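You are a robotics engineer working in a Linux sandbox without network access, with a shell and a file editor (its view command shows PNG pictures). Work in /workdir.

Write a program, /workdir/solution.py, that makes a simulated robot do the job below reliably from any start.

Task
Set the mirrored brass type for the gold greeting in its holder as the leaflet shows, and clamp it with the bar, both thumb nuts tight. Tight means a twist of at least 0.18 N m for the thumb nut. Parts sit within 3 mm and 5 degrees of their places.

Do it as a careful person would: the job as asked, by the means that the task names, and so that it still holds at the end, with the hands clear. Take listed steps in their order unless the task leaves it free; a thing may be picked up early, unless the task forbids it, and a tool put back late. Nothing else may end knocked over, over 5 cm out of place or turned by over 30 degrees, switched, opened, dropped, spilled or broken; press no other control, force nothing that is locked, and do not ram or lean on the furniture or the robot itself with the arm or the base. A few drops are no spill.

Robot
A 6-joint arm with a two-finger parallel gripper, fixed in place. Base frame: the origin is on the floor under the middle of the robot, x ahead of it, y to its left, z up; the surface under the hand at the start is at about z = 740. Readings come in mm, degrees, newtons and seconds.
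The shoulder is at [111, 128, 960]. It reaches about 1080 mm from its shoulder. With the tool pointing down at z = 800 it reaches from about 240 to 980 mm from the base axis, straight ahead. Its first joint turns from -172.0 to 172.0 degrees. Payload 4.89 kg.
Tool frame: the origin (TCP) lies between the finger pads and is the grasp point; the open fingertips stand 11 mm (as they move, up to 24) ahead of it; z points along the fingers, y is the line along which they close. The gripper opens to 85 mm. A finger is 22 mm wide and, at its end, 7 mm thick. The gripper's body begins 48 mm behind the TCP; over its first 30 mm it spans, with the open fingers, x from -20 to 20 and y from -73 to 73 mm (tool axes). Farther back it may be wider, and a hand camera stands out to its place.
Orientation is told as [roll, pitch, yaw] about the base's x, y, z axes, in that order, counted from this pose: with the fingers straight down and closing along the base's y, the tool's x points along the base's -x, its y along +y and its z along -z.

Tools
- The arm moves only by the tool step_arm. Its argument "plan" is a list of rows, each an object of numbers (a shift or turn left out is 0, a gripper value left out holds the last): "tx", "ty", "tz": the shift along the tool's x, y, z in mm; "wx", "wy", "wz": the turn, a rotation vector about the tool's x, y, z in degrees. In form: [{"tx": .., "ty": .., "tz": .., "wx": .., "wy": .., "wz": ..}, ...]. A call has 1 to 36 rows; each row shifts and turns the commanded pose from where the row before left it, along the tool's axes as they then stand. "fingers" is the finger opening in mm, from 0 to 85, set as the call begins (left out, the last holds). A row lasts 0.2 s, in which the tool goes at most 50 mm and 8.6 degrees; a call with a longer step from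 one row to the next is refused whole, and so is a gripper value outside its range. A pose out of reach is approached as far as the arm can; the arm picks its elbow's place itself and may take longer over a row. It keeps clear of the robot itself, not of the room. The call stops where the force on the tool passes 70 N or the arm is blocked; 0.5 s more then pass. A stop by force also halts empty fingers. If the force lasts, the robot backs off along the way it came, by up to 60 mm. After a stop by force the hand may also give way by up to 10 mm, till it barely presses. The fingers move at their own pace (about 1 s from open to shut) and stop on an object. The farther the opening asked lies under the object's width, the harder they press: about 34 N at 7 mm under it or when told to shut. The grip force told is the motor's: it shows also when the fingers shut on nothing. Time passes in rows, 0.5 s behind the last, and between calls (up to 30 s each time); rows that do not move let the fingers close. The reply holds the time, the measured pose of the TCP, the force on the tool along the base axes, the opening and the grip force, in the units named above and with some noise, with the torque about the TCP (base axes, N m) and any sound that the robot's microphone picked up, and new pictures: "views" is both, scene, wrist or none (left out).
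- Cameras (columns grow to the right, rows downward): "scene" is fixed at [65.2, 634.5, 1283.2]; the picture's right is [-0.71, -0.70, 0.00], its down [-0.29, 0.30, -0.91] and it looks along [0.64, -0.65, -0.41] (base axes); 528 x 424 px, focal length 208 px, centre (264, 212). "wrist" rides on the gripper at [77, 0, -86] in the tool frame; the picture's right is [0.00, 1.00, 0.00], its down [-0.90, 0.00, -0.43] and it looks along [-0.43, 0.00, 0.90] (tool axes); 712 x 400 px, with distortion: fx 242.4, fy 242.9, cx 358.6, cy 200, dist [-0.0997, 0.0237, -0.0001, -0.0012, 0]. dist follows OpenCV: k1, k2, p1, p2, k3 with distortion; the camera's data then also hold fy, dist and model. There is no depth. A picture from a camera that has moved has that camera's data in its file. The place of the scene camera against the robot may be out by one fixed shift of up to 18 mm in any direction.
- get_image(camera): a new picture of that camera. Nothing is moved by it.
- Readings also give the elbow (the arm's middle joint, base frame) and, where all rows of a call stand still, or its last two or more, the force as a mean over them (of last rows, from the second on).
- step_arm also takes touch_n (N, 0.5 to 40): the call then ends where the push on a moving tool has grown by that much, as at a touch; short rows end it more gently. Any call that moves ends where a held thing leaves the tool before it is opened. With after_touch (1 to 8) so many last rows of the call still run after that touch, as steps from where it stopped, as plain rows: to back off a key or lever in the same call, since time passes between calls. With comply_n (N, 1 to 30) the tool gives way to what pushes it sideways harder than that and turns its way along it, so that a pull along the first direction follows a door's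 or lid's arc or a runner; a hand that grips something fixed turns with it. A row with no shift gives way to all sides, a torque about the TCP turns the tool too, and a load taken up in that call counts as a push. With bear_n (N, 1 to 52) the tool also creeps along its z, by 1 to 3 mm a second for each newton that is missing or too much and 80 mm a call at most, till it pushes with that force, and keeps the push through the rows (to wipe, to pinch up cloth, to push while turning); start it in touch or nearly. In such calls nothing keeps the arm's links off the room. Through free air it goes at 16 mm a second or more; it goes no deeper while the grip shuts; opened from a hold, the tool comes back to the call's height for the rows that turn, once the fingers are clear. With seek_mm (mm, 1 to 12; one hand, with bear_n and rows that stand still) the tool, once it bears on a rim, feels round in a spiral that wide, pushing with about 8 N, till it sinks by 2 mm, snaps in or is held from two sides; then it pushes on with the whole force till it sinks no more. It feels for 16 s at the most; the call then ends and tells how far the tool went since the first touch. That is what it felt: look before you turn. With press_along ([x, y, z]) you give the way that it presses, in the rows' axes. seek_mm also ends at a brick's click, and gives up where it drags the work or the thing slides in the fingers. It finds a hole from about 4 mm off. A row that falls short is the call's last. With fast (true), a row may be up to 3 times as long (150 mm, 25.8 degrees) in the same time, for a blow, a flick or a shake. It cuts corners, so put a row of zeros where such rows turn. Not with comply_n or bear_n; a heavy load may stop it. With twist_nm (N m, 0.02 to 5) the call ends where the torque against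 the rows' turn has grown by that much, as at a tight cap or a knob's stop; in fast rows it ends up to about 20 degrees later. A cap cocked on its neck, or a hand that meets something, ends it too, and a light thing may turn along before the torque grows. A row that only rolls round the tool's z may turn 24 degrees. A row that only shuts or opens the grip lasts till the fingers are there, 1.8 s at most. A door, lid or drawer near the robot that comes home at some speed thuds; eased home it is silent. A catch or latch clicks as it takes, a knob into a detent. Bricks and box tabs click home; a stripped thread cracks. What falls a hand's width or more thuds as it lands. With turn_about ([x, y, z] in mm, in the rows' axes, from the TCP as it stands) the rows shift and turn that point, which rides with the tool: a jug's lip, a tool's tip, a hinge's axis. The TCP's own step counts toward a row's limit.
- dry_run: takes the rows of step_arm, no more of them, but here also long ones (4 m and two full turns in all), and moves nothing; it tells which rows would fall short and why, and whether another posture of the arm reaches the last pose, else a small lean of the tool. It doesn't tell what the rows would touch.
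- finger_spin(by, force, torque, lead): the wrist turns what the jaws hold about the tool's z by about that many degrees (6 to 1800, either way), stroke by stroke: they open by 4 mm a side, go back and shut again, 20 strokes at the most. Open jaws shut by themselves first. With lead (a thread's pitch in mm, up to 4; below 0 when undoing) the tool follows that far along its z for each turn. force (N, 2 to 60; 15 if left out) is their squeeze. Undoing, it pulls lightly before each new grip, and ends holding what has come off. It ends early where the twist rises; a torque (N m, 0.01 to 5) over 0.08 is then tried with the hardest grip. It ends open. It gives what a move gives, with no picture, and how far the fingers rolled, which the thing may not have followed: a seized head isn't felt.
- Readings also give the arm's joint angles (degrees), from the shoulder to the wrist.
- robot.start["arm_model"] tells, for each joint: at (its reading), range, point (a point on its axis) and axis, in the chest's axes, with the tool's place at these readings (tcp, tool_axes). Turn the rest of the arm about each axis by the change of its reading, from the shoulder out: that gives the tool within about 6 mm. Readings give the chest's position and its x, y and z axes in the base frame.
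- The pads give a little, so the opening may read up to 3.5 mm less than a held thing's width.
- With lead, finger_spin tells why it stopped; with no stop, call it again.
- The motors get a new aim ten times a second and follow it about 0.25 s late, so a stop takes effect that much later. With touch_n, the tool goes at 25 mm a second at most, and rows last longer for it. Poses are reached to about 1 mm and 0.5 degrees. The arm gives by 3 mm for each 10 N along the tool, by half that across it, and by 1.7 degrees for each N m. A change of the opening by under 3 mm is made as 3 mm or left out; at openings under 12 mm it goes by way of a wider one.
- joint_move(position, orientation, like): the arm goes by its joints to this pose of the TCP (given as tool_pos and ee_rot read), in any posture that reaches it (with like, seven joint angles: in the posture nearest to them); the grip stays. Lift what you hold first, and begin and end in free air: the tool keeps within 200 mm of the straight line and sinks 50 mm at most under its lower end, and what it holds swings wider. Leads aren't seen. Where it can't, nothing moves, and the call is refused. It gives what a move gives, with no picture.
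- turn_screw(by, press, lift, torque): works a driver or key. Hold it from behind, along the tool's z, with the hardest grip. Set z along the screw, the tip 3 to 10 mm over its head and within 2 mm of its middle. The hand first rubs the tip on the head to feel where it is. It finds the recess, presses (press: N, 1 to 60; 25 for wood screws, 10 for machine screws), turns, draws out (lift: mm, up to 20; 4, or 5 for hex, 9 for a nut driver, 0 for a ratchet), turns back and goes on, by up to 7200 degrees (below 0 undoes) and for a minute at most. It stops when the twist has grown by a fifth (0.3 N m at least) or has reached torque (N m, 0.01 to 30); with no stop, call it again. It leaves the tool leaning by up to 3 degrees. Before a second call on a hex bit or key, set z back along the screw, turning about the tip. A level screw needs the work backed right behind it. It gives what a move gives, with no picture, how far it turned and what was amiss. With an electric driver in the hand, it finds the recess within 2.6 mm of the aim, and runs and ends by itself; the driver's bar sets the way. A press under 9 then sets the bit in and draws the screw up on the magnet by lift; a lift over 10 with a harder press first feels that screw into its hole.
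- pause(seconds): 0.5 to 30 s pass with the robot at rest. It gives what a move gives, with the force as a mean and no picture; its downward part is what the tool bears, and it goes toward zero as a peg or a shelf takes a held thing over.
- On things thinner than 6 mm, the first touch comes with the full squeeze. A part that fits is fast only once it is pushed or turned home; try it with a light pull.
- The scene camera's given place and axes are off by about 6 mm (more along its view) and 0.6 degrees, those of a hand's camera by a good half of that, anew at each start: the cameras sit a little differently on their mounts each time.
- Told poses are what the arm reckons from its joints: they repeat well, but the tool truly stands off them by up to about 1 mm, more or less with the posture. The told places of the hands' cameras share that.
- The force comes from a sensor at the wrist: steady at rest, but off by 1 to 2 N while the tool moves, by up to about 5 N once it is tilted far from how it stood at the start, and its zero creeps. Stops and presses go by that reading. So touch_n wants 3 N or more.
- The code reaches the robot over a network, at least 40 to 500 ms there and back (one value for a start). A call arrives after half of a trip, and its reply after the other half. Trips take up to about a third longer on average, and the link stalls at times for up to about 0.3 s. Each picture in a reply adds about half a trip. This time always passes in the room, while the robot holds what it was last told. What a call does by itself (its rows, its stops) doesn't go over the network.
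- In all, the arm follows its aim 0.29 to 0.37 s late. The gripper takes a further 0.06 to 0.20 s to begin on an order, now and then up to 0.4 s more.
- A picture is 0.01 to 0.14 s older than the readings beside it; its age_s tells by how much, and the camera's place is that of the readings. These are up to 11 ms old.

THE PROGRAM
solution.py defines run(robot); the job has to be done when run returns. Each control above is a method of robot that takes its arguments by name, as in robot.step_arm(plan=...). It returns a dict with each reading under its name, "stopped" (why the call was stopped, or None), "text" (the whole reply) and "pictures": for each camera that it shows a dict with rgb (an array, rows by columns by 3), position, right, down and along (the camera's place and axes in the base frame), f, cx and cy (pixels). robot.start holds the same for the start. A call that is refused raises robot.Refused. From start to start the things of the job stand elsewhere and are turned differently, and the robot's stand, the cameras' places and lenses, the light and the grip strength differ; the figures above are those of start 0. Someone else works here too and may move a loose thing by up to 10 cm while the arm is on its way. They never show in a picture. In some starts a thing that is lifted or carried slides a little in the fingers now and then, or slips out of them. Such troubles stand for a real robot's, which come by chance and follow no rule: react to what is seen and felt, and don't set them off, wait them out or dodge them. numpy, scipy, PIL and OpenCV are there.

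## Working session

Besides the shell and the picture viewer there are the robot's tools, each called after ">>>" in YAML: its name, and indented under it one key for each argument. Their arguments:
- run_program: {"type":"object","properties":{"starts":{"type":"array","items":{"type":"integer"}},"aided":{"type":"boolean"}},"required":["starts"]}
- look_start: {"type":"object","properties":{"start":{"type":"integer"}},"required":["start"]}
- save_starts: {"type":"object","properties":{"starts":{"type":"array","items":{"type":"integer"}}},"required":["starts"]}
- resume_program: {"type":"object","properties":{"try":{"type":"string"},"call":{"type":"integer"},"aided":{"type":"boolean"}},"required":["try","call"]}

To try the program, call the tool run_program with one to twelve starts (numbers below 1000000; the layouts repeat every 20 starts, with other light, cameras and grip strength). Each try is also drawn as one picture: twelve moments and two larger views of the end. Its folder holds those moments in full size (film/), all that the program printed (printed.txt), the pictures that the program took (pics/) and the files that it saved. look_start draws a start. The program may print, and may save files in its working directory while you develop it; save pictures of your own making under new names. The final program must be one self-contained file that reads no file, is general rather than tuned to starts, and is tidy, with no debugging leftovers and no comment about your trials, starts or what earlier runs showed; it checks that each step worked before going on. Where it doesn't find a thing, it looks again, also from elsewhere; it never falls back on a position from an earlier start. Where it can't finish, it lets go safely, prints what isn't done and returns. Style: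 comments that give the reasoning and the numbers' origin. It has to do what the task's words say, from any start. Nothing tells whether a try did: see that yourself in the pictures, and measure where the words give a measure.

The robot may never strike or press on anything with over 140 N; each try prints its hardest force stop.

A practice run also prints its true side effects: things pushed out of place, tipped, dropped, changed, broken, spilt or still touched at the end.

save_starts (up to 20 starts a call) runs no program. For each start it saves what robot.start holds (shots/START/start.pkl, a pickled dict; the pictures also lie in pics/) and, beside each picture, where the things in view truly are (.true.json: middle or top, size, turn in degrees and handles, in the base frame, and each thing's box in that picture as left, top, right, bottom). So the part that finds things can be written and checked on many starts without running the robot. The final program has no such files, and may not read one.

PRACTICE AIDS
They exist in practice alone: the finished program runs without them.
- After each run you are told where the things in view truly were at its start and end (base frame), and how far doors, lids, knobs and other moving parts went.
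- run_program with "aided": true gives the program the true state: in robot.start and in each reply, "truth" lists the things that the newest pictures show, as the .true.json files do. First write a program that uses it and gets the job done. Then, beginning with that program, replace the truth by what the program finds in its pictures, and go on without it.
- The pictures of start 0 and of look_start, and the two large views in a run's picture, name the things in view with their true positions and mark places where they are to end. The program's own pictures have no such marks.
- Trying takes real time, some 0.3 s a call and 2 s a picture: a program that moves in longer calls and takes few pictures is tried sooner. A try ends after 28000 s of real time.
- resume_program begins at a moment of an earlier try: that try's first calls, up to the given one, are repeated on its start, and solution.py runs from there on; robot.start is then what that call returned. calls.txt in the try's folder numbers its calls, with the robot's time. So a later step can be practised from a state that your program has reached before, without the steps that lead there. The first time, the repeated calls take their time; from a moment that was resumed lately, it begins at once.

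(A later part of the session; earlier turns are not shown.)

```bash
cd /workdir/dev; cat p1_parts.py p2_arm.py
```

```text
"""Set the mirrored brass type for WITH LOVE in its holder and clamp it.

The leaflet's steps: star and W, then I, T, H in the upper row; L and O, then V, E, heart
in the lower row, each row filled from the right; the bar over the studs; two thumb nuts.

Everything is found with the wrist camera: roughly by colour and outline, then exactly by
fitting the edges of a model. Lengths are in mm and angles in degrees; a pose is a 4 x 4
matrix in the base frame. A part's own origin is the middle of its underside.
"""
import copy
import functools
import itertools

import cv2
import numpy as np
from scipy.optimize import least_squares
from scipy.spatial.transform import Rotation

# ---------------------------------------------------------------------------------------
# The parts. Sizes were measured in close pictures with a calibrated camera.
# ---------------------------------------------------------------------------------------
BENCH = 740.0                       # height of the bench top, from the robot's description

WIDTH = {'star': 25, 'heart': 30, 'W': 36, 'V': 27, 'T': 26, 'O': 29, 'L': 21, 'K': 32,
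         'I': 15, 'H': 28, 'E': 23, 'A': 31}            # in the order of the tray's pockets
FOOT, HEAD = 40.0, 28.0             # a block's length at its foot and at its head
SHOULDER, NECK, FACE = 8.0, 30.0, 32.0                  # tops of foot, head and raised glyph
ROWS = ((1, ('star', 'W', 'I', 'T', 'H')), (-1, ('L', 'O', 'V', 'E', 'heart')))
TWO_WAY = ('I', 'H', 'O')           # blocks that look the same after half a turn
ALIKE = {'star': 5, **dict.fromkeys(TWO_WAY, 2)}        # in how many turns a glyph looks the same

TRAY, TRAY_TOP, POCKET_FLOOR = 250.0, 12.0, 7.0
POCKET = {name: (90.0 - 60 * (i % 4), 82.0 * (i // 4 - 1)) for i, name in enumerate(WIDTH)}

PLATE = (250.0, 104.0, 12.0)        # the holder's plate; the holder is the same end for end
CHANNEL_END, CHANNEL_SIDE, ROW_Y = 65.5, 43.0, 22.5     # inner faces of its walls; a row's middle
END_WALL_TOP, SIDE_WALL_TOP, DIVIDER_TOP = 19.0, 21.0, 17.0
STUD_X, STUD_TOP, COLLAR_TOP = 105.0, 40.0, 20.0

REST_BOARD = (150.0, 250.0, 9.0)    # the board on which bar and nuts are laid out
REST_TOP = 19.0                     # the height of the bar's two rests on it
BAR = (232.0, 15.0, 10.0)
NUTS = ('first nut', 'second nut')
NUT_RADIUS, NUT_HEIGHT = 13.0, 12.0
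PITCH = 1.0                         # the studs are 6 mm thick: M6
LEAFLET, LEAFLET_LEAN = (420.0, 320.0), 31.0            # it stands leaning back


class GiveUp(Exception):
    """The job cannot be carried on; the text says why."""


class Setback(Exception):
    """A step did not work out, but it may at another go."""


# ---------------------------------------------------------------------------------------
# Poses
# ---------------------------------------------------------------------------------------
UP = np.array([0.0, 0.0, 1.0])


def spin(vector):
    """Rotation matrix of a rotation vector in degrees."""
    return cv2.Rodrigues(np.radians(np.asarray(vector, float)))[0]


def spin_vector(matrix):
    return Rotation.from_matrix(matrix).as_rotvec(degrees=True)


def frame(position=(0, 0, 0), turn=(0, 0, 0)):
    """Pose from a position and a rotation matrix or vector."""
    pose = np.eye(4)
    pose[:3, :3] = turn if np.ndim(turn) == 2 else spin(turn)
    pose[:3, 3] = position
    return pose


def flat(x, y, z, yaw=0.0):
    return frame((x, y, z), (0, 0, yaw))


def shifted(pose, shift):
    """The pose moved along the base axes."""
    return frame(pose[:3, 3] + shift, pose[:3, :3])


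def raised(pose, height):
    return shifted(pose, UP * height)


def carry(pose, points):
    return np.asarray(points, float) @ pose[:3, :3].T + pose[:3, 3]


def local(pose, points):
    return (np.asarray(points, float) - pose[:3, 3]) @ pose[:3, :3]


def between(a, b):
    """Pose b in the axes of pose a."""
    return np.linalg.inv(a) @ b


def apart(a, b):
    """Level distance between two poses."""
    return float(np.linalg.norm(a[:2, 3] - b[:2, 3]))


def yaw_of(pose):
    return float(np.degrees(np.arctan2(pose[1, 0], pose[0, 0])))


def tilt_of(pose):
    return float(np.degrees(np.arccos(np.clip(pose[2, 2], -1, 1))))


def wrap(angle):
    return (angle + 180.0) % 360.0 - 180.0


def nearest_turn(pose, other, ways):
    """The pose turned about its z, by a whole share of a turn, to lie most like the other."""
    step = 360 / ways
    return pose @ flat(0, 0, 0, step * round(yaw_of(between(pose, other)) / step))


def unit(vector):
    return vector / (np.linalg.norm(vector, axis=-1, keepdims=True) + 1e-12)


def swing(start, end):
    """The shortest rotation vector that turns one unit vector into another."""
    axis = np.cross(start, end)
    return unit(axis) * np.degrees(np.arctan2(np.linalg.norm(axis), start @ end))


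def box(x, y, z):
    """A box as its (low, high) corners; a single number is a size centred on the origin."""
    return np.array([sorted(s) if np.ndim(s) else (-s / 2, s / 2) for s in (x, y, z)], float).T


def corner_points(corners):
    return np.where(np.arange(8)[:, None] & (1, 2, 4), corners[1], corners[0])


def box_distance(points, pose, corners):
    """Distance of points from a box, below zero inside it."""
    p = local(pose, points)
    out = np.maximum(corners[0] - p, p - corners[1])
    return np.linalg.norm(np.maximum(out, 0), axis=-1) + np.minimum(out.max(axis=-1), 0)


# ---------------------------------------------------------------------------------------
# The arm
# ---------------------------------------------------------------------------------------
FINGERS_DOWN = np.diag([-1.0, 1.0, -1.0])               # tool axes at roll = pitch = yaw = 0
CAMERA_AT = np.array([77.0, 0.0, -86.0])                # in the tool frame
CAMERA_BOX = box((40, 105), 90, (-130, -76))


def tip_ahead(gap):
    """How far the fingertips stand ahead of the TCP: 11 mm open, 24.3 mm nearly shut.

    In between they ride on the arc of a 57 mm link."""
    return 24.4 - 57.0 * (1 - np.sqrt(1 - ((gap / 2 - 6.0) / 57.0) ** 2))


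def hand_boxes(gap):
    """The room that the hand takes up, as boxes in the tool frame."""
    tip, boxes = tip_ahead(gap), []
    for s in (1, -1):
        boxes.append(box(22, (s * gap / 2, s * (gap / 2 + 7.5)), (tip - 38, tip)))
        boxes.append(box(24, (s * gap / 2, s * (gap / 2 + 14)), (tip - 38, tip - 20)))
        boxes.append(box(38, (s * max(gap / 2 - 12, min(gap / 2, 14)), s * (gap / 2 + 26)), (-48, tip - 38)))
    return boxes + [box(40, max(gap + 61, 120), (-78, -48)), box(80, 110, (-200, -78))]


def skin(corners, spacing):
    """Points all over the surface of a box."""
    ticks = [np.linspace(a, b, int(np.ceil((b - a) / spacing)) + 1) for a, b in corners.T]
    points = np.stack(np.meshgrid(*ticks), -1).reshape(-1, 3)
    return points[box_distance(points, np.eye(4), corners) > -1e-6]


@functools.cache
def hand_points(gap):
    """Points on hand and camera, and how far each must keep off things beyond the usual:
    the farther from the fingertips, the less exactly the shape is known."""
    points = np.vstack([skin(b, 3.8 if b[1, 2] > 0 else 14) for b in hand_boxes(gap) + [CAMERA_BOX]])
    return points, np.clip((-points[:, 2] - 15) / 10, 0, 6)


def tool_pose(position, yaw, lean=(0, 0, 0)):
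    """Fingers down, turned by yaw, then leant by a level rotation vector."""
    return frame(position, spin(lean) @ spin((0, 0, yaw)) @ FINGERS_DOWN)


def yaw_and_lean(tool):
    lean = swing(UP, -tool[:3, 2])
    return yaw_of(spin(-lean) @ tool[:3, :3] @ FINGERS_DOWN), lean


class Arm:
    """Moves to absolute poses by relative rows, and knows what the joints can reach."""

    STEP_MM, STEP_DEG, MAX_ROWS = 45.0, 8.0, 36         # a little inside step_arm's limits

    def __init__(self, robot):
        self.robot = robot
        self.model = robot.start['arm_model']
        self.chest = frame(robot.start['chest position'], np.array(robot.start['chest axes']).T)
        self.mount = np.zeros(6)    # how the wrist camera truly sits against its told place
        self.read(robot.start)
        self.forget_aim()

    def read(self, reply):
        self.reply = reply
        turn = Rotation.from_euler('xyz', reply['ee_rot'], degrees=True).as_matrix()
        self.pose = frame(reply['tool_pos'], turn @ FINGERS_DOWN)
        self.gap = reply['finger_gap']
        self.force = np.array(reply['force'], float)
        self.joints = np.array(reply['joint angles'], float)

    # Rows add to the commanded pose, which is not told, and the tool lands about 0.3 mm and
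    # 0.2 degrees off it. A small Kalman filter over the landings keeps track of that pose.
    def forget_aim(self):
        self.aim = self.pose.copy()
        self.doubt = np.diag([1.0, 1.0, 1.0, 0.1, 0.1, 0.1])

    def update_aim(self, before, landed_freely):
        spread = np.eye(6)
        spread[:3, 3:] = np.radians(np.cross(np.eye(3), self.aim[:3, 3] - before[:3, 3])).T
        self.doubt = spread @ self.doubt @ spread.T + np.diag([3e-3] * 3 + [1e-5] * 3)
        if landed_freely:
            miss = np.r_[self.pose[:3, 3] - self.aim[:3, 3],
                         spin_vector(self.pose[:3, :3] @ self.aim[:3, :3].T)]
            if np.linalg.norm(miss[:3]) > 6 or np.linalg.norm(miss[3:]) > 2:
                return self.forget_aim()
            scatter = np.diag([0.1, 0.1, 0.2, 0.04, 0.04, 0.06])
            gain = self.doubt @ np.linalg.inv(self.doubt + scatter)
            step = gain @ miss
            self.aim = frame(self.aim[:3, 3] + step[:3], spin(step[3:]) @ self.aim[:3, :3])
            self.doubt = (np.eye(6) - gain) @ self.doubt

    def forward(self, joints):
        """Tool pose at these joint angles, its change per degree of each, and the joints' places."""
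        total, axes, points = self.chest, [], []
        for angle, at, point, axis in zip(joints, self.model['at'], self.model['point'],
                                          self.model['axis']):
            axes.append(total[:3, :3] @ axis)
            points.append(carry(total, point))
            turn = spin(np.multiply(axis, angle - at))
            total = total @ frame(point - turn @ point, turn)
        tool = total @ frame(self.model['tcp'], np.array(self.model['tool_axes']).T)
        slope = np.vstack([np.radians(np.cross(axes, tool[:3, 3] - points)).T, np.transpose(axes)])
        return tool, slope, np.array(points)

    def solve(self, tool, start=None):
        """Joint angles for a tool pose in the present posture, or None if out of reach."""
        joints = np.array(self.joints if start is None else start)
        now = self.forward(joints)[0]
        swivel = wrap(np.degrees(np.arctan2(tool[1, 3], tool[0, 3] - 60)
                                 - np.arctan2(now[1, 3], now[0, 3] - 60)))
        joints[0] += swivel
        joints[3] = max(joints[3], 40)          # start from a bent elbow, off the singularity
        joints[6] += wrap(swivel - yaw_and_lean(tool)[0] + yaw_and_lean(now)[0])
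        weight = np.array([1, 1, 1, 5, 5, 5.0])
        for _ in range(15):
            now, slope, _ = self.forward(joints)
            miss = weight * np.r_[tool[:3, 3] - now[:3, 3], spin_vector(tool[:3, :3] @ now[:3, :3].T)]
            if np.linalg.norm(miss) < 0.5:
                break
            slope = weight[:, None] * slope
            step = slope.T @ np.linalg.solve(slope @ slope.T + 0.02 * np.eye(6), miss)
            joints += step * min(1.0, 25 / np.abs(step).max())
        else:
            return None
        joints[6] = wrap(joints[6])
        # The model is good to 6 mm, which near full stretch is some 15 degrees of the elbow.
        margin = np.array([3, 3, 0, 18, 3, 3, 5.0])
        low, high = np.transpose(self.model['range'])
        if np.any(joints < low + margin - 1e-6) or np.any(joints > high - margin + 1e-6):
            return None
        return joints

    def line(self, start, end, step_mm, turns=0):
        """Poses along a straight line; turns adds whole turns to the short way round."""
        (yaw0, lean0), (yaw1, lean1) = yaw_and_lean(start), yaw_and_lean(end)
        turn = wrap(yaw1 - yaw0) + 360 * turns
        shift = end[:3, 3] - start[:3, 3]
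        count = int(np.ceil(max(np.linalg.norm(shift) / step_mm, 0.01,
                                (abs(turn) + np.linalg.norm(lean1 - lean0)) / self.STEP_DEG)))
        return [tool_pose(start[:3, 3] + shift * s, yaw0 + turn * s, lean0 + (lean1 - lean0) * s)
                for s in np.arange(1, count + 1) / count]

    def run(self, poses, look=False, free=True, **options):
        """Go through the poses, one row each. Returns why the arm stopped, or None."""
        for first in range(0, len(poses), self.MAX_ROWS):
            part, before, rows = poses[first:first + self.MAX_ROWS], self.aim, []
            for a, b in zip([before] + part, part):
                step = between(a, b)
                values = np.round(np.r_[step[:3, 3], spin_vector(step[:3, :3])], 5)
                rows.append(dict(zip(('tx', 'ty', 'tz', 'wx', 'wy', 'wz'), map(float, values))))
            last = first + self.MAX_ROWS >= len(poses)
            self.read(self.robot.step_arm(plan=rows, views='wrist' if look and last else 'none',
                                          **options))
            stopped = self.reply['stopped']
            if stopped and 'touch_n' in options and 'as much as was asked' in stopped:
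                # The command then lies on the rows' line, as far along as the tool got.
                nearest = min(part, key=lambda p: np.linalg.norm(p[:3, 3] - self.pose[:3, 3]))
                way = unit(part[-1][:3, 3] - before[:3, 3])
                self.aim = shifted(nearest, way * (way @ (self.pose[:3, 3] - nearest[:3, 3])))
                self.doubt[:3, :3] += 0.5 * np.outer(way, way)
            elif stopped:
                self.forget_aim()
            else:
                self.aim = part[-1]
                self.update_aim(before, free and last)
            if stopped:
                return stopped
        return None

    def move(self, *targets, step_mm=STEP_MM, look=False, **options):
        """Straight lines through the targets, turning the way that the last joint allows."""
        poses, here, joints = [], self.aim, self.joints
        for target in targets:
            there = self.solve(target, joints)
            turns = 0
            if there is not None:
                needed = (there[0] - joints[0]) - (there[6] - joints[6])
                turns = round((needed - wrap(yaw_and_lean(target)[0] - yaw_and_lean(here)[0])) / 360)
                joints = there
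            # A still row keeps the lagging arm from cutting the corner or blurring the picture.
            poses += self.line(here, target, step_mm, turns) + [target]
            here = target
        return self.run(poses, look, **options)

    def feel(self, target, newtons, step_mm=2.0, **options):
        """Creep to the target; True if something was touched on the way."""
        return self.run(self.line(self.aim, target, step_mm), free=False, touch_n=newtons,
                        **options) is not None

    def set_fingers(self, gap, look=False, free=False):
        """Open or shut on the spot and wait for it: the full stroke takes 1 s, 0.4 s late."""
        rows = 3 + int(abs(gap - self.gap) / 17)
        return self.run([self.aim] * rows, look, free, fingers=float(gap))

    def view(self):
        """The wrist picture of the last reply, or a new one."""
        if 'wrist' not in (self.reply.get('pictures') or {}):
            self.run([self.aim], look=True, free=False)
        return View(self.reply['pictures']['wrist'], self.pose, self.gap).mounted(self.mount)
```

```bash
cd /workdir/dev; cat p3_view.py p4_fit.py
```

```text
# ---------------------------------------------------------------------------------------
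# Pictures and edge fitting
# ---------------------------------------------------------------------------------------
class View:
    """A picture with its camera, and with the hand that hides a part of it."""

    def __init__(self, picture, tool=None, gap=85.0):
        self.image = cv2.GaussianBlur(np.asarray(picture['rgb'], np.float32), (0, 0), 0.6)
        left, _, right = np.linalg.svd([picture['right'], picture['down'], picture['along']])
        self.told = self.camera = frame(picture['position'], (left @ right).T)
        self.focal = np.array([picture['f'], picture.get('fy', picture['f'])], float)
        self.centre = np.array([picture['cx'], picture['cy']], float)
        self.lens = np.array(picture.get('dist', np.zeros(5)), float)
        self.tool = tool
        self.hand = [] if tool is None else [(tool, b + [[-1], [1]]) for b in hand_boxes(gap)]

    def mounted(self, mount):
        view = copy.copy(self)
        view.camera = self.told @ frame(mount[:3], mount[3:])
        return view

    @property
    def eye(self):
        return self.camera[:3, 3]

    def project(self, points):
        p = local(self.camera, points)
        depth = np.maximum(p[..., 2], 1.0)
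        x, y = np.clip(p[..., 0] / depth, -4, 4), np.clip(p[..., 1] / depth, -4, 4)
        k1, k2, p1, p2, k3 = self.lens
        r = x * x + y * y
        gain = 1 + r * (k1 + r * (k2 + r * k3))
        return np.stack([x * gain + 2 * p1 * x * y + p2 * (r + 2 * x * x),
                         y * gain + 2 * p2 * x * y + p1 * (r + 2 * y * y)], -1) * self.focal + self.centre

    def on_level(self, pixels, z):
        """Where the rays of these pixels meet the height z."""
        pixels = np.asarray(pixels, float)
        matrix = np.array([[self.focal[0], 0, self.centre[0]], [0, self.focal[1], self.centre[1]], [0, 0, 1]])
        ideal = cv2.undistortPointsIter(pixels.reshape(-1, 1, 2), matrix, self.lens, None, None,
                                        (cv2.TERM_CRITERIA_COUNT, 20, 0)).reshape(-1, 2)
        rays = np.c_[ideal, np.ones(len(ideal))] @ self.camera[:3, :3].T
        points = self.eye + rays * ((z - self.eye[2]) / np.minimum(rays[:, 2:], -0.05))
        return points.reshape(pixels.shape[:-1] + (3,))

    def sees(self, points, solids=(), border=3):
        """Which points are in the picture and not behind the hand or a (pose, box) solid."""
        pixels = self.project(points)
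        size = np.array(self.image.shape[1::-1])
        seen = np.all((pixels >= border) & (pixels < size - 1 - border), axis=-1)
        seen &= local(self.camera, points)[..., 2] > 20
        for pose, corners in [*self.hand, *solids]:
            p = local(pose, points)
            way = local(pose, self.eye) - p + 1e-9
            near, far = (corners[0] + 0.5 - p) / way, (corners[1] - 0.5 - p) / way
            enter, leave = np.minimum(near, far).max(axis=-1), np.maximum(near, far).min(axis=-1)
            seen &= ~((leave > enter) & (leave > 0) & (enter < 1))
        return seen

    def sample(self, pixels, image=None):
        pixels = pixels.astype(np.float32)
        return cv2.remap(self.image if image is None else image, pixels[..., 0], pixels[..., 1],
                         cv2.INTER_LINEAR)


# How a colour changes from outside an edge to inside it, as weights of red, green and blue.
PALER, DARKER, BRASSIER, ANY = (0.6, 0.2, 0.6), (-0.6, -0.6, -0.5), (0.6, 0.2, -0.8), (0, 0, 0)


class Shape:
    """A rigid thing: points along its edges, and boxes for the room that it takes up."""

    def __init__(self, *boxes):
        self.boxes = list(boxes)
        self.rows = np.zeros((0, 16))
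        corners = np.vstack(boxes)
        self.middle = (corners.min(axis=0) + corners.max(axis=0)) / 2
        self.radius = np.linalg.norm(corners - self.middle, axis=1).max()

    def edge(self, a, b, face, other, colour, crease=False, spacing=2.5):
        """An edge between two faces. It counts where it is part of the outline as seen;
        a crease counts whenever its first face is seen."""
        a, b = np.asarray(a, float), np.asarray(b, float)
        count = max(1, round(np.linalg.norm(b - a) / spacing))
        points = a + (b - a) * (np.arange(count)[:, None] + 0.5) / count
        rest = np.r_[unit(b - a), face, other, colour, crease]
        self.rows = np.vstack([self.rows, np.c_[points, np.tile(rest, (count, 1))]])

    def prism(self, outline, low, high, colour, rim=None, base=True, spacing=2.5):
        """An upright prism on an anticlockwise outline; rim is the colour of a marked top."""
        corners = np.c_[outline, np.zeros(len(outline))]
        normals = unit(np.cross(np.roll(corners, -1, 0) - corners, UP))
        for a, b, normal, before in zip(corners, np.roll(corners, -1, 0), normals, np.roll(normals, 1, 0)):
            self.edge(a + UP * high, b + UP * high, UP, normal, rim or colour, rim is not None, spacing)
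            if high > low:
                self.edge(a + UP * low, a + UP * high, before, normal, colour, False, spacing)
                if base:
                    self.edge(a + UP * low, b + UP * low, -UP, normal, colour, False, spacing)
        return self

    def solids(self, pose):
        return [(pose, corners) for corners in self.boxes]


def rectangle(x, y):
    return np.array([(1, -1), (1, 1), (-1, 1), (-1, -1)]) * (x / 2, y / 2)


def circle(radius, count, centre=(0, 0)):
    angle = np.arange(count) * 2 * np.pi / count
    return np.c_[np.cos(angle), np.sin(angle)] * radius + centre


GLYPH_SCALE = 16                    # pixels per mm of the drawn glyphs


@functools.cache
def glyph_picture(name):
    """The glyph as it stands on its block, mirrored, on a 48 mm square with y running down
    the rows. Letters are 4.1 mm strokes whose middles keep 4.2 mm from the head's edges."""
    a, b = WIDTH[name] / 2 - 4.2, 9.8
    t = np.linspace(0, 2 * np.pi, 121)
    strokes = {
        'W': [[(-a, b), (-6.9, -b), (0, 5.95), (6.9, -b), (a, b)]],
        'V': [[(-a, b), (0, -b), (a, b)]],
        'T': [[(-a, b), (a, b)], [(0, b), (0, -b)]],
        'O': [np.c_[a * np.cos(t), b * np.sin(t)]],
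        'L': [[(a, b), (a, -b), (-a, -b)]],
        'K': [[(a, b), (a, -b)], [(-a, b), (a, -1), (-a, -b)]],
        'I': [[(-a, b), (a, b)], [(-a, -b), (a, -b)], [(0, b), (0, -b)]],
        'H': [[(a, b), (a, -b)], [(-a, b), (-a, -b)], [(-a, 0), (a, 0)]],
        'E': [[(-a, b), (a, b), (a, -b), (-a, -b)], [(a, 0), (-4.35, 0)]],
        'A': [[(-a, -b), (0, b), (a, -b)], [(-7, -3.5), (7, -3.5)]]}
    areas = {
        'star': circle(1, 10)[:, ::-1] * np.tile([[11.05], [4.84]], (5, 1)),
        'heart': np.c_[16 * np.sin(t) ** 3, 2.35 + 13 * np.cos(t) - 5 * np.cos(2 * t)
                       - 2 * np.cos(3 * t) - np.cos(4 * t)] * 13 / 16}

    def pixels(points):
        return np.round((np.array(points) + 24) * GLYPH_SCALE * 16).astype(np.int32)

    picture = np.zeros((48 * GLYPH_SCALE + 1,) * 2, np.uint8)
    if name in areas:
        return cv2.fillPoly(picture, [pixels(areas[name])], 1, cv2.LINE_8, 4)
    return cv2.polylines(picture, [pixels(s) for s in strokes[name]], False, 1, 64, cv2.LINE_8, 4)


@functools.cache
def block_shape(name, body=True):
    width = WIDTH[name]
    shape = Shape(box(width, FOOT, (0, SHOULDER)), box(width, HEAD, (0, NECK)))
    contours, levels = cv2.findContours(glyph_picture(name), cv2.RETR_CCOMP, cv2.CHAIN_APPROX_NONE)
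    for contour, level in zip(contours, levels[0]):
        if (cv2.contourArea(contour, True) > 0) != (level[3] < 0):
            contour = contour[::-1]
        points = cv2.blur(contour[:, 0].astype(float), (1, 7)) / GLYPH_SCALE - 24
        points = np.c_[points, np.full(len(points), FACE)]
        for a, b in zip(points[4:-12:20], points[12:-4:20]):
            shape.edge(a, b, UP, unit(np.cross(b - a, UP)), PALER, True)
    if body:
        shape.prism(rectangle(width, HEAD), SHOULDER, NECK, BRASSIER, rim=DARKER, base=False)
        shape.prism(rectangle(width - 0.3, FOOT - 0.3), 0.15, SHOULDER - 0.15, BRASSIER)
    return shape


def holder_shape():
    """Its upright faces mirror the bench, so only the rims of its top faces show well. They
    are rounded and appear about 0.35 mm inside and under the sharp corner."""
    length, width, thick = PLATE
    shape = Shape(box(length, width, (0, thick)))
    shape.prism(rectangle(length - 0.7, width - 0.7), thick - 0.35, thick - 0.35, PALER, rim=PALER, spacing=3)
    for s in (1, -1):
        shape.boxes += [box(144, (s * CHANNEL_SIDE, s * 49.4), (0, SIDE_WALL_TOP)),
                        box((s * CHANNEL_END, s * 72), 2 * CHANNEL_SIDE, (0, END_WALL_TOP)),
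                        box((s * (STUD_X - 8), s * (STUD_X + 8)), 16, (0, COLLAR_TOP)),
                        box((s * (STUD_X - 3), s * (STUD_X + 3)), 6, (0, STUD_TOP))]
        top = SIDE_WALL_TOP - 0.2
        shape.edge((-70, s * 49.2, top), (70, s * 49.2, top), UP, (0, s, 0), PALER, spacing=4)
    return shape


def rest_board_shape():
    """Two wooden rests for the bar lie on its -x half, two pegs stand on the other."""
    width, length, thick = REST_BOARD
    shape = Shape(box(width, length, (0, thick)))
    for s in (1, -1):
        shape.boxes += [box((-60, 0), (s * 64, s * 76), (0, REST_TOP)),
                        box((39, 46), (s * 37, s * 43), (0, thick + 6))]
    return shape.prism(rectangle(width - 0.5, length - 0.5), thick, thick, PALER, rim=PALER, spacing=4)


def bar_shape():
    length, width, thick = BAR
    shape = Shape(box(length, width, (0, thick)))
    return shape.prism(rectangle(length, width), 0, thick, DARKER, spacing=2)


def nut_shape():
    """Knurled outside, so its outline lies a little inside the full radius."""
    shape = Shape(box(24, 11, (0, NUT_HEIGHT)), box(11, 24, (0, NUT_HEIGHT)), box(18.5, 18.5, (0, NUT_HEIGHT)))
    shape.prism(circle(NUT_RADIUS - 0.15, 40), 0.2, NUT_HEIGHT - 0.2, BRASSIER, rim=BRASSIER)
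    return shape.prism(circle(3.0, 20)[::-1], NUT_HEIGHT, NUT_HEIGHT, BRASSIER, rim=(0.8, 0.6, 0))


SHAPES = {'tray': Shape(box(TRAY, TRAY, (0, TRAY_TOP))), 'holder': holder_shape(),
          'rest board': rest_board_shape(), 'bar': bar_shape(),
          'leaflet': Shape(box(LEAFLET[0] + 20, (0, 170), (-100, LEAFLET[1]))),
          **{name: nut_shape() for name in NUTS}, **{name: block_shape(name) for name in WIDTH}}


def find_edges(view, shape, pose, reach, solids=()):
    """Look for each visible edge point within reach pixels of where the pose puts it.

    Returns the points found (in the shape's axes), their pixels, the edge normals in the
    picture, and how many points were looked for."""
    points, along, face, other, colour = np.split(shape.rows[:, :15], 5, axis=1)
    to_eye = unit(local(pose, view.eye) - points)
    first, second = np.sum(face * to_eye, 1), np.sum(other * to_eye, 1)
    wanted = np.where(shape.rows[:, 15] > 0, first > 0.2, (first > 0) != (second > 0))
    wanted[wanted] = view.sees(carry(pose, points[wanted]), [*shape.solids(pose), *solids])
    if not wanted.any():
        return np.zeros((0, 3)), np.zeros((0, 2)), np.zeros((0, 2)), 0
    points, colour = points[wanted], colour[wanted]
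    outward = np.where(shape.rows[:, 15:] > 0, other, face + other)[wanted]
    pixels = view.project(carry(pose, points))
    tangent = unit(view.project(carry(pose, points + 0.1 * along[wanted])) - pixels)
    normal = tangent[:, ::-1] * (1, -1)
    normal *= np.sign(np.sum(normal * (view.project(carry(pose, points + 0.1 * outward)) - pixels), 1))[:, None]

    offsets = np.arange(-reach - 1.5, reach + 1.51, 0.25)
    across = pixels[:, None] + offsets[:, None] * normal[:, None]
    profile = sum(view.sample(across + s * tangent[:, None]) for s in (-0.8, 0, 0.8)) / 3
    profile = cv2.GaussianBlur(profile, (7, 1), 1.5)
    change, offsets = profile[:, :-4] - profile[:, 4:], offsets[2:-2]
    strength = np.linalg.norm(change, axis=2)
    peak = np.zeros(strength.shape, bool)
    peak[:, 1:-1] = (strength[:, 1:-1] > strength[:, :-2]) & (strength[:, 1:-1] >= strength[:, 2:])
    peak &= np.einsum('ijk,ik->ij', change, colour) >= 0.1 * strength * colour.any(axis=1)[:, None]
    peak &= strength > 6                # grey levels per pixel: about three times the grain
    best = np.argmax(peak * strength * np.exp(-(offsets / reach) ** 2), axis=1)
    found = np.flatnonzero(peak[np.arange(len(best)), best])
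    left, middle, right = (strength[found, best[found] + i] for i in (-1, 0, 1))
    offset = offsets[best[found]] + 0.125 * (left - right) / (left - 2 * middle + right)
    return points[found], pixels[found] + offset[:, None] * normal[found], normal[found], len(points)


WIDE = (7, 4, 2.5, 1.5, 1.5)        # reaches for a pose that may be some 4 mm off


def fit(shape, pose, views, slack, reaches=(4, 2.5, 1.5, 1.5), solids=()):
    """Move the pose till the shape's edges lie on those in the views.

    slack is how far off the pose may be, along and about the shape's own axes; 0 holds that
    part fixed. Returns the pose and the share of the visible edge points that agree with it."""
    slack = np.asarray(slack, float)
    free = np.flatnonzero(slack)
    start, x, share = pose, np.zeros(6), 0.0

    def posed(values):
        return start @ frame(values[:3], values[3:])

    for reach in reaches:
        matches = [find_edges(view, shape, pose, reach, solids) for view in views]
        if sum(len(m[0]) for m in matches) < 12:
            return start, 0.0

        def misses(values):
            return np.concatenate([np.sum((view.project(carry(posed(values), m[0])) - m[1]) * m[2], 1)
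                                   for view, m in zip(views, matches)])

        miss = misses(x)
        slope = np.transpose([(misses(x + 0.01 * np.eye(6)[i]) - miss) / 0.01 for i in free])
        for _ in range(4):
            # Neighbouring points err alike, so each counts as if it were good to 1.5 px only.
            weight = 1 / (1 + (miss / (0.3 * reach)) ** 2) / 1.5 ** 2
            x[free] -= np.linalg.solve(slope.T * weight @ slope + np.diag(slack[free] ** -2),
                                       slope.T * weight @ miss + x[free] / slack[free] ** 2)
            miss = misses(x)
        pose = posed(x)
        share = np.sum(np.abs(miss) < 0.8) / sum(m[3] for m in matches)
    return pose, float(share)
```

```bash
cd /workdir/dev; cat p5_find.py p6_scene.py
```

```text
# ---------------------------------------------------------------------------------------
# Finding things by colour and outline
# ---------------------------------------------------------------------------------------
def ramp(value, low, high):
    return np.clip((value - low) / (high - low), 0, 1)


def level_grid(centre, half, step):
    """Points of a level square round the centre; x runs along the rows, y down the columns."""
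    ticks = np.arange(-round(half / step), round(half / step) + 1) * step
    x, y = np.meshgrid(ticks, ticks)
    return np.stack([x, y, 0 * x], -1) + centre


def log_colour(pixels):
    """Log of green, of red over green and of blue over green; the 6 tames grain in the dark."""
    red, green, blue = np.moveaxis(np.log(np.maximum(pixels, 0) + 6), -1, 0)
    return np.stack([green, red - green, blue - green], -1)


def bench_colour(view):
    """The bench is the greenest large thing within the arm's reach."""
    points = level_grid((400, 100, BENCH), 800, 16).reshape(-1, 3)
    points = points[view.sees(points) & (np.hypot(points[:, 0], points[:, 1]) < 1000)]
    colours = log_colour(view.sample(view.project(points)[None], cv2.blur(view.image, (3, 3)))[0])
    colours = colours[colours[:, 0] > np.median(colours[:, 0]) - 0.5]
    colours = colours[colours[:, 1] - colours[:, 2] < 0.35]         # leaves out brass and wood
    greenness = -colours[:, 1] - colours[:, 2]
    colour = np.median(colours[greenness >= np.percentile(greenness, 85)], axis=0)
    for _ in range(3):
        colour = np.median(colours[np.linalg.norm(colours[:, 1:] - colour[1:], axis=1) < 0.07], axis=0)
    return colour


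class Tones:
    """How much each pixel looks like each material, from 0 to 1.

    Taken against the bench, log colours hardly depend on the light: grey metal is 0.15 redder
    and 0.08 bluer, the tray 0.45 redder, a glyph 0.25 redder and 0.4 less blue, brass far
    less blue than that, and the bar about 0.5 darker."""

    def __init__(self, view, bench):
        light, red, blue = np.moveaxis(log_colour(view.image) - bench, -1, 0)
        _, soft_red, soft_blue = np.moveaxis(log_colour(cv2.blur(view.image, (3, 3))) - bench, -1, 0)
        self.bench = ramp(np.hypot(soft_red, 0.8 * soft_blue), 0.12, 0.06)
        if np.mean(self.bench > 0.9) > 0.03:
            light = light - np.median(light[self.bench > 0.9])
        self.bench *= ramp(light, -0.9, -0.6)
        self.brown = ramp(soft_red, 0.24, 0.32)
        self.grey = (1 - self.bench) * (1 - self.brown) * ramp(soft_blue, -0.25, -0.15) * ramp(light, -0.4, -0.2)
        self.dark = ramp(light, -0.1, -0.35) * ramp(soft_blue, -0.02, 0.05) * (1 - self.brown)
        self.white = self.grey * ramp(light, 0.15, 0.35)
        pale = np.exp(light + np.minimum(blue + 0.5, 0))
        self.glyph = pale * ramp(blue, -0.1, -0.25) * ramp(red - 0.5 * -blue, 0.3, 0.2)
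        self.brass = np.maximum(ramp(blue, -0.2, -0.35) * ramp(blue + red, 0.1, -0.05),
                                cv2.dilate(ramp(self.glyph, 0.6, 0.9), np.ones((3, 3))))


def top_view(views, images, points, unseen):
    """The mean of the images, one for each view, over the points."""
    total, count = np.zeros(points.shape[:2], np.float32), np.zeros(points.shape[:2], np.float32)
    for view, image in zip(views, images):
        # Steep views are sharper and less misled by the height of things.
        weight = view.sees(points) * unit(view.eye - points)[..., 2] ** 4
        total += weight * view.sample(view.project(points), image.astype(np.float32))
        count += weight
    return np.where(count > 0, total / np.maximum(count, 1e-9), unseen).astype(np.float32)


def find_pattern(views, parts, centre, half, step, yaws):
    """The level pose within half of the centre at which a pattern fits best, and a score up to 1.

    Each part of the pattern is an image for each view, and a test that tells the points
    (in the pattern's axes) at which those images should be bright."""
    size = 260                          # reaches past the corners of the largest pattern
    offsets = level_grid((0, 0, 0), size, step)
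    kept = np.any([test(offsets[..., 0], offsets[..., 1]) for _, test in parts], axis=0)
    size = np.linalg.norm(offsets[kept], axis=-1).max()
    offsets, points = level_grid((0, 0, 0), size, step), level_grid(centre, half + size, step)
    # What is not seen counts half, so that a partly hidden thing still stands out.
    maps = [top_view(views, images, points, 0.5) for images, _ in parts]
    allowed = np.linalg.norm(points - centre, axis=-1) <= half
    best = (flat(*centre), 0.0)
    for yaw in yaws:
        x, y, _ = np.moveaxis(local(flat(0, 0, 0, yaw), offsets), -1, 0)
        score = allowed.astype(np.float32)
        for level, (_, test) in zip(maps, parts):
            kernel = test(x, y).astype(np.float32)
            score *= cv2.filter2D(level, -1, kernel / kernel.sum(), borderType=cv2.BORDER_CONSTANT)
        index = np.unravel_index(score.argmax(), score.shape)
        if score[index] > best[1]:
            best = (flat(*points[index], yaw), float(score[index]))
    return best


def find_rectangle(views, inside, outside, centre, half, size, step=4.0, band=12.0):
    """A rectangle that is bright in the inside images, with a band round it that is bright
    in the outside ones."""
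    def out(x, y):
        return np.maximum(np.abs(x) - size[0] / 2, np.abs(y) - size[1] / 2)

    parts = [(inside, lambda x, y: (out(x, y) < 0) & (out(x, y) > -2 * band)),
             (outside, lambda x, y: (out(x, y) > 0) & (out(x, y) < band))]
    yaws = np.arange(0, 90 if size[0] == size[1] else 180, np.degrees(3 * step / max(size)))
    return find_pattern(views, parts, centre, half, step, yaws)


def find_bar(views, near, half):
    """The middle of the bar, taken to lie level at the height of its rests."""
    dark = [view.tones.dark for view in views]
    centre = (near[0], near[1], BENCH + REST_TOP + BAR[2] / 2)
    return find_rectangle(views, dark, [1 - d for d in dark], centre, half, BAR[:2], 3, 9)


def find_leaflet(views, centre, half):
    """Its foot is a pale stripe with bare bench before it and beyond both ends."""
    end = LEAFLET[0] / 2
    pale, bare = [1 - v.tones.bench - v.tones.dark for v in views], [v.tones.bench for v in views]
    parts = [([v.tones.white for v in views], lambda x, y: (np.abs(x) < end) & (y > 0) & (y < 12)),
             (pale, lambda x, y: (np.abs(x) < end) & (y > 0) & (y < 100)),
             (bare, lambda x, y: (np.abs(x) < end) & (y < 0) & (y > -18)),
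             (bare, lambda x, y: (np.abs(np.abs(x) - end - 20) < 12) & (np.abs(y) < 12))]
    foot, score = find_pattern(views, parts, centre, half, 6.0, np.arange(0, 360, 2.5))
    return foot @ frame(turn=(-LEAFLET_LEAN, 0, 0)), score


@functools.cache
def glyph_templates():
    """Every glyph at every 5 degrees, round its centroid, at 1 mm a pixel."""
    keys, pictures = [], []
    for name in WIDTH:
        picture = cv2.GaussianBlur(glyph_picture(name).astype(np.float32), (0, 0), 0.9 * GLYPH_SCALE)
        centroid = np.argwhere(glyph_picture(name)).mean(axis=0)[::-1] / GLYPH_SCALE - 24
        for yaw in range(0, 360, 5):
            at = local(flat(0, 0, 0, yaw), level_grid((0, 0, 0), 21, 1))[..., :2] + centroid
            at = ((at + 24) * GLYPH_SCALE).astype(np.float32)
            pictures.append(cv2.remap(picture, at[..., 0], at[..., 1], cv2.INTER_LINEAR).ravel())
            keys.append((name, flat(0, 0, 0, yaw) @ flat(*-centroid, -FACE)))
    pictures = np.array(pictures)
    return keys, unit(pictures - pictures.mean(axis=1, keepdims=True))


def blobs(view, mask, z, smallest, largest):
    """Patches of the mask whose area on the level z lies between the limits (mm^2):
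    each one's centroid on that level, and its pixels."""
    count, labels, stats, centres = cv2.connectedComponentsWithStats(mask.astype(np.uint8))
    for label in range(1, count):
        if stats[label, 4] < 12:
            continue
        a, b, c = view.on_level(centres[label] + [(0, 0), (1, 0), (0, 1)], z)
        if smallest < stats[label, 4] * abs(np.cross(b - a, c - a)[2]) < largest and view.sees(a[None])[0]:
            patch = labels == label
            yield view.on_level(np.argwhere(patch)[:, ::-1], z).mean(axis=0), patch


def find_glyphs(view, z, screens=()):
    """Blocks that stand face up with their glyph at about the height z, as {name: pose}.
    What would be behind one of the screens (solids) is passed over."""
    keys, templates = glyph_templates()
    patches, found = [], {}
    # Against the palest spot in a wide window the brass shoulders drop out; in a narrow
    # one a shaded glyph stays in.
    for window in (25, 9):
        peak = cv2.dilate(view.tones.glyph, np.ones((window, window), np.uint8))
        patches += blobs(view, (view.tones.glyph > 0.6 * peak) & (peak > 0.8), z, 70, 650)
    for centre, patch in patches:
        if not view.sees(centre[None], screens)[0]:
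            continue
        picture = view.sample(view.project(level_grid(centre, 21, 1)), patch.astype(np.float32))
        picture = cv2.GaussianBlur(picture, (0, 0), 0.7).ravel()
        likeness = templates @ unit(picture - picture.mean())
        name, offset = keys[likeness.argmax()]
        if likeness.max() > max(0.75, found.get(name, (0,))[0] + 0.03):
            pose, share = fit(block_shape(name, False), flat(*centre) @ offset, [view],
                              (6, 6, 8, 0, 0, 5), (2.5, 2, 1.5))
            if share > 0.7:
                found[name] = (likeness.max(), pose)
    return {name: pose for name, (_, pose) in found.items()}


def outlines(view, solids):
    """The outline of each solid in the picture, in eighths of a pixel."""
    return [cv2.convexHull(np.int32(8 * view.project(carry(pose, corner_points(corners)))))
            for pose, corners in solids]


def painted(outline_list, shape, origin=(0, 0)):
    mask = np.zeros(shape, np.uint8)
    for outline in outline_list:
        cv2.fillConvexPoly(mask, outline - 8 * np.int32(origin), 1, cv2.LINE_8, 3)
    return mask


def unexplained(view, image, solids):
    """An image of a material turned into votes: +1 for it, -1 against it, and 0 where the
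    hand or a known solid is in the picture."""
    known = painted(outlines(view, [*view.hand[:-1], *solids]), image.shape)
    return ((2 * image - 1) * (1 - cv2.dilate(known, np.ones((3, 3))))).astype(np.float32)


def covered(views, votes, solids):
    """The sum of the votes inside the outline of the solids, and how many were cast there."""
    total = cast = 0.0
    for view, image in zip(views, votes):
        shapes = outlines(view, solids)
        pixels = np.vstack(shapes)[:, 0] // 8
        low, high = np.maximum(pixels.min(axis=0), 0), np.maximum(pixels.max(axis=0) + 2, 0)
        patch = image[low[1]:high[1], low[0]:high[0]]
        if patch.size:
            inside = patch[painted(shapes, patch.shape, low) > 0]
            total, cast = total + inside.sum(), cast + np.abs(inside).sum()
    return total, cast


def find_middle(views, votes, near, radius):
    """The point near the one given round which all views show the material within the radius."""
    ticks = np.arange(-36, 37, 3.0)
    points = np.stack(np.meshgrid(ticks, ticks, np.arange(6, 66, 3.0)), -1).reshape(-1, len(ticks), 3)
    points += (near[0], near[1], BENCH)
    score = -np.linalg.norm(points - near, axis=-1) / 300
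    for view, image in zip(views, votes):
        sigma = 0.7 * radius * view.focal[0] / np.linalg.norm(view.eye - near)
        score += view.sample(view.project(points), cv2.GaussianBlur(image, (0, 0), sigma))
    return points.reshape(-1, 3)[score.argmax()]


def all_ways_up(tilts, yaws):
    """Turns spread evenly over the directions of a thing's z axis, at each of the yaws."""
    return [spin((0, 0, bearing)) @ spin((tilt, 0, 0)) @ spin((0, 0, yaw)) for tilt in tilts for yaw in yaws
            for bearing in np.linspace(0, 360, max(1, round(12 * np.sin(np.radians(tilt)))), endpoint=False)]


def find_pose(shape, views, votes, starts, guesses, solids):
    """The pose of a thing that may lie any way up. The best of the starts are nudged till
    the outline covers the most votes; these and the guesses are then fitted to the edges.

    Returns the pose, its share of agreeing edge points, and its mean vote."""
    def cover(pose):
        return covered(views, votes, shape.solids(pose))[0]

    def nudged(pose, mm):
        best = cover(pose)
        # Turns are taken about the middle, and move the farthest corner about as much.
        steps = np.eye(6) * np.repeat([mm, np.degrees(1.3 * mm / shape.radius)], 3)
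        for _ in range(4):
            before = best
            for step in [*steps, *-steps]:
                trial = pose @ frame(shape.middle + step[:3], step[3:]) @ frame(-shape.middle)
                if (score := cover(trial)) > best:
                    pose, best = trial, score
            if best == before:
                break
        return pose

    poses = starts
    for mm, keep in ((4, 24), (2, 12), (1, 6)):
        poses = [nudged(p, mm) for p in sorted(poses, key=cover, reverse=True)[:keep]]
    # The outline is the same after half a turn; only a glyph tells the two apart.
    fits = [fit(shape, p @ flat(0, 0, 0, half), views, (3, 3, 3, 8, 8, 8), solids=solids)
            for p in poses for half in (0, 180)]
    fits += [fit(shape, p, views, (4, 4, 6, 8, 8, 8), WIDE, solids) for p in guesses]
    most = max(1.0, *(cover(p) for p in poses))
    pose = max(fits, key=lambda f: f[1] + cover(f[0]) / most)[0]
    pose, share = fit(shape, pose, views, (3, 3, 3, 12, 12, 12), solids=solids)
    total, cast = covered(views, votes, shape.solids(pose))
    return pose, share, total / max(cast, 1.0)


# ---------------------------------------------------------------------------------------
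# The bench as it is known, and moving about over it
# ---------------------------------------------------------------------------------------
CRUISE = BENCH + 60                 # clears all that lies about: a block on the tray is 52 high


class Scene:
    """Where the things are believed to be, and the room that they leave to the arm."""

    def __init__(self, robot):
        self.arm = Arm(robot)
        self.poses = {}
        self.held = None            # the name of the thing in the fingers
        self.in_hand = None         # its pose in the tool frame
        self.done = []              # the things that are in their places on the holder

    def solids(self, *but):
        return [solid for name, pose in self.poses.items() if name not in but
                for solid in SHAPES[name].solids(pose)]

    def held_solids(self):
        return SHAPES[self.held].solids(self.arm.pose @ self.in_hand) if self.held else []

    def ground(self, point):
        """Height of the board or the bench under a point."""
        for name in ('tray', 'rest board', 'holder'):
            corners = SHAPES[name].boxes[0]
            if name in self.poses and np.all(np.abs(local(self.poses[name], point)[:2]) < corners[1, :2]):
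                return BENCH + corners[1, 2]
        return BENCH

    def distance(self, points, *but, extra=0.0):
        """How near the points come to the bench or to a thing, up to 20 mm."""
        room = min(20.0, np.min(points[:, 2] - BENCH - extra))
        middle = points.mean(axis=0)
        spread = np.linalg.norm(points - middle, axis=1).max() + np.max(extra)
        for pose, corners in self.solids(*but):
            if box_distance(middle, pose, corners) < spread + room:
                room = min(room, np.min(box_distance(points, pose, corners) - extra))
        return float(room)

    def room(self, tool, gap, *but):
        """The clearance of hand, camera and wrist at this pose; far below 0 if out of reach."""
        joints = self.arm.solve(tool)
        if joints is None:
            return -1000.0
        points, extra = hand_points(round(gap))
        wrist = self.arm.forward(joints)[2][4:]             # its joints are 130 mm thick
        return min(self.distance(carry(tool, points), *but, extra=extra),
                   self.distance(wrist, *but, extra=75.0))

    def lowest(self, tool, gap):
        """Height of the lowest point of the hand and of what it holds."""
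        points = [hand_points(round(gap))[0]]
        if self.held:
            points += [carry(self.in_hand, corner_points(b)) for b in SHAPES[self.held].boxes]
        return carry(tool, np.vstack(points))[:, 2].min()

    def aloft(self, tool, gap):
        """The pose raised to where all that the arm carries is at cruising height."""
        return raised(tool, max(0.0, CRUISE - self.lowest(tool, gap)))

    def go(self, *targets, **options):
        """A move that is not meant to touch anything."""
        stopped = self.arm.move(*targets, **options)
        if stopped:
            raise Setback(stopped)

    def travel(self, target, gap=None, **options):
        """Go to a pose in free air: straight if that way is clear, else in an arch."""
        arm = self.arm
        if gap is not None:
            options['fingers'] = float(gap)
        gap = max(arm.gap, gap or 0)
        start = self.aloft(arm.aim, gap)
        ways = [[start, target]]
        for rise in (30, 80, 150):
            top = max(start[2, 3], target[2, 3]) + rise
            ways.append([raised(start, rise), raised(target, rise), target])
            middle = arm.line(start, target, 10)
            middle = middle[len(middle) // 2]
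            inward = -unit(middle[:3, 3] * (1, 1, 0)) * rise
            ways.append([start, shifted(middle, inward + UP * (top - middle[2, 3])), target])

        def tightest(way):
            poses = [p for a, b in zip(way, way[1:]) for p in arm.line(a, b, 40)]
            return min(min(self.room(p, gap), self.lowest(p, gap) - CRUISE + 15) for p in poses)

        enough = min(8.0, self.room(start, gap), self.room(target, gap)) - 1
        way = next((w for w in ways if tightest(w) >= enough), None) or max(ways, key=tightest)
        self.go(*way[int(way[0][2, 3] < arm.aim[2, 3] + 1):], **options)

    def viewpoint(self, point, distance, turn=0.0, lean=0.0):
        """A pose from which the point lies mid-picture, above the fingers.

        At turn 0 the camera is on the robot's side of the hand; lean tips the fingers away
        from the robot. Both are changed as little as reach and room allow."""
        outward = unit(point * (1, 1, 0))
        bearing = np.degrees(np.arctan2(outward[1], outward[0]))
        sight = CAMERA_AT + distance * spin((0, -18, 0)) @ UP
        changes = itertools.product((0, 15, -15, 30, -30, 50, -50, 80, -80), (0, 8, 16, 24, 32, 40, 50))
        for more_turn, more_lean in sorted(changes, key=lambda c: abs(c[0]) + 2 * c[1]):
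            tool = tool_pose(point, bearing + turn + more_turn, np.cross(outward, UP) * (lean + more_lean))
            tool = self.aloft(tool @ frame(-sight), 85)
            if self.room(tool, 85) >= 15:
                return tool
        return None
```

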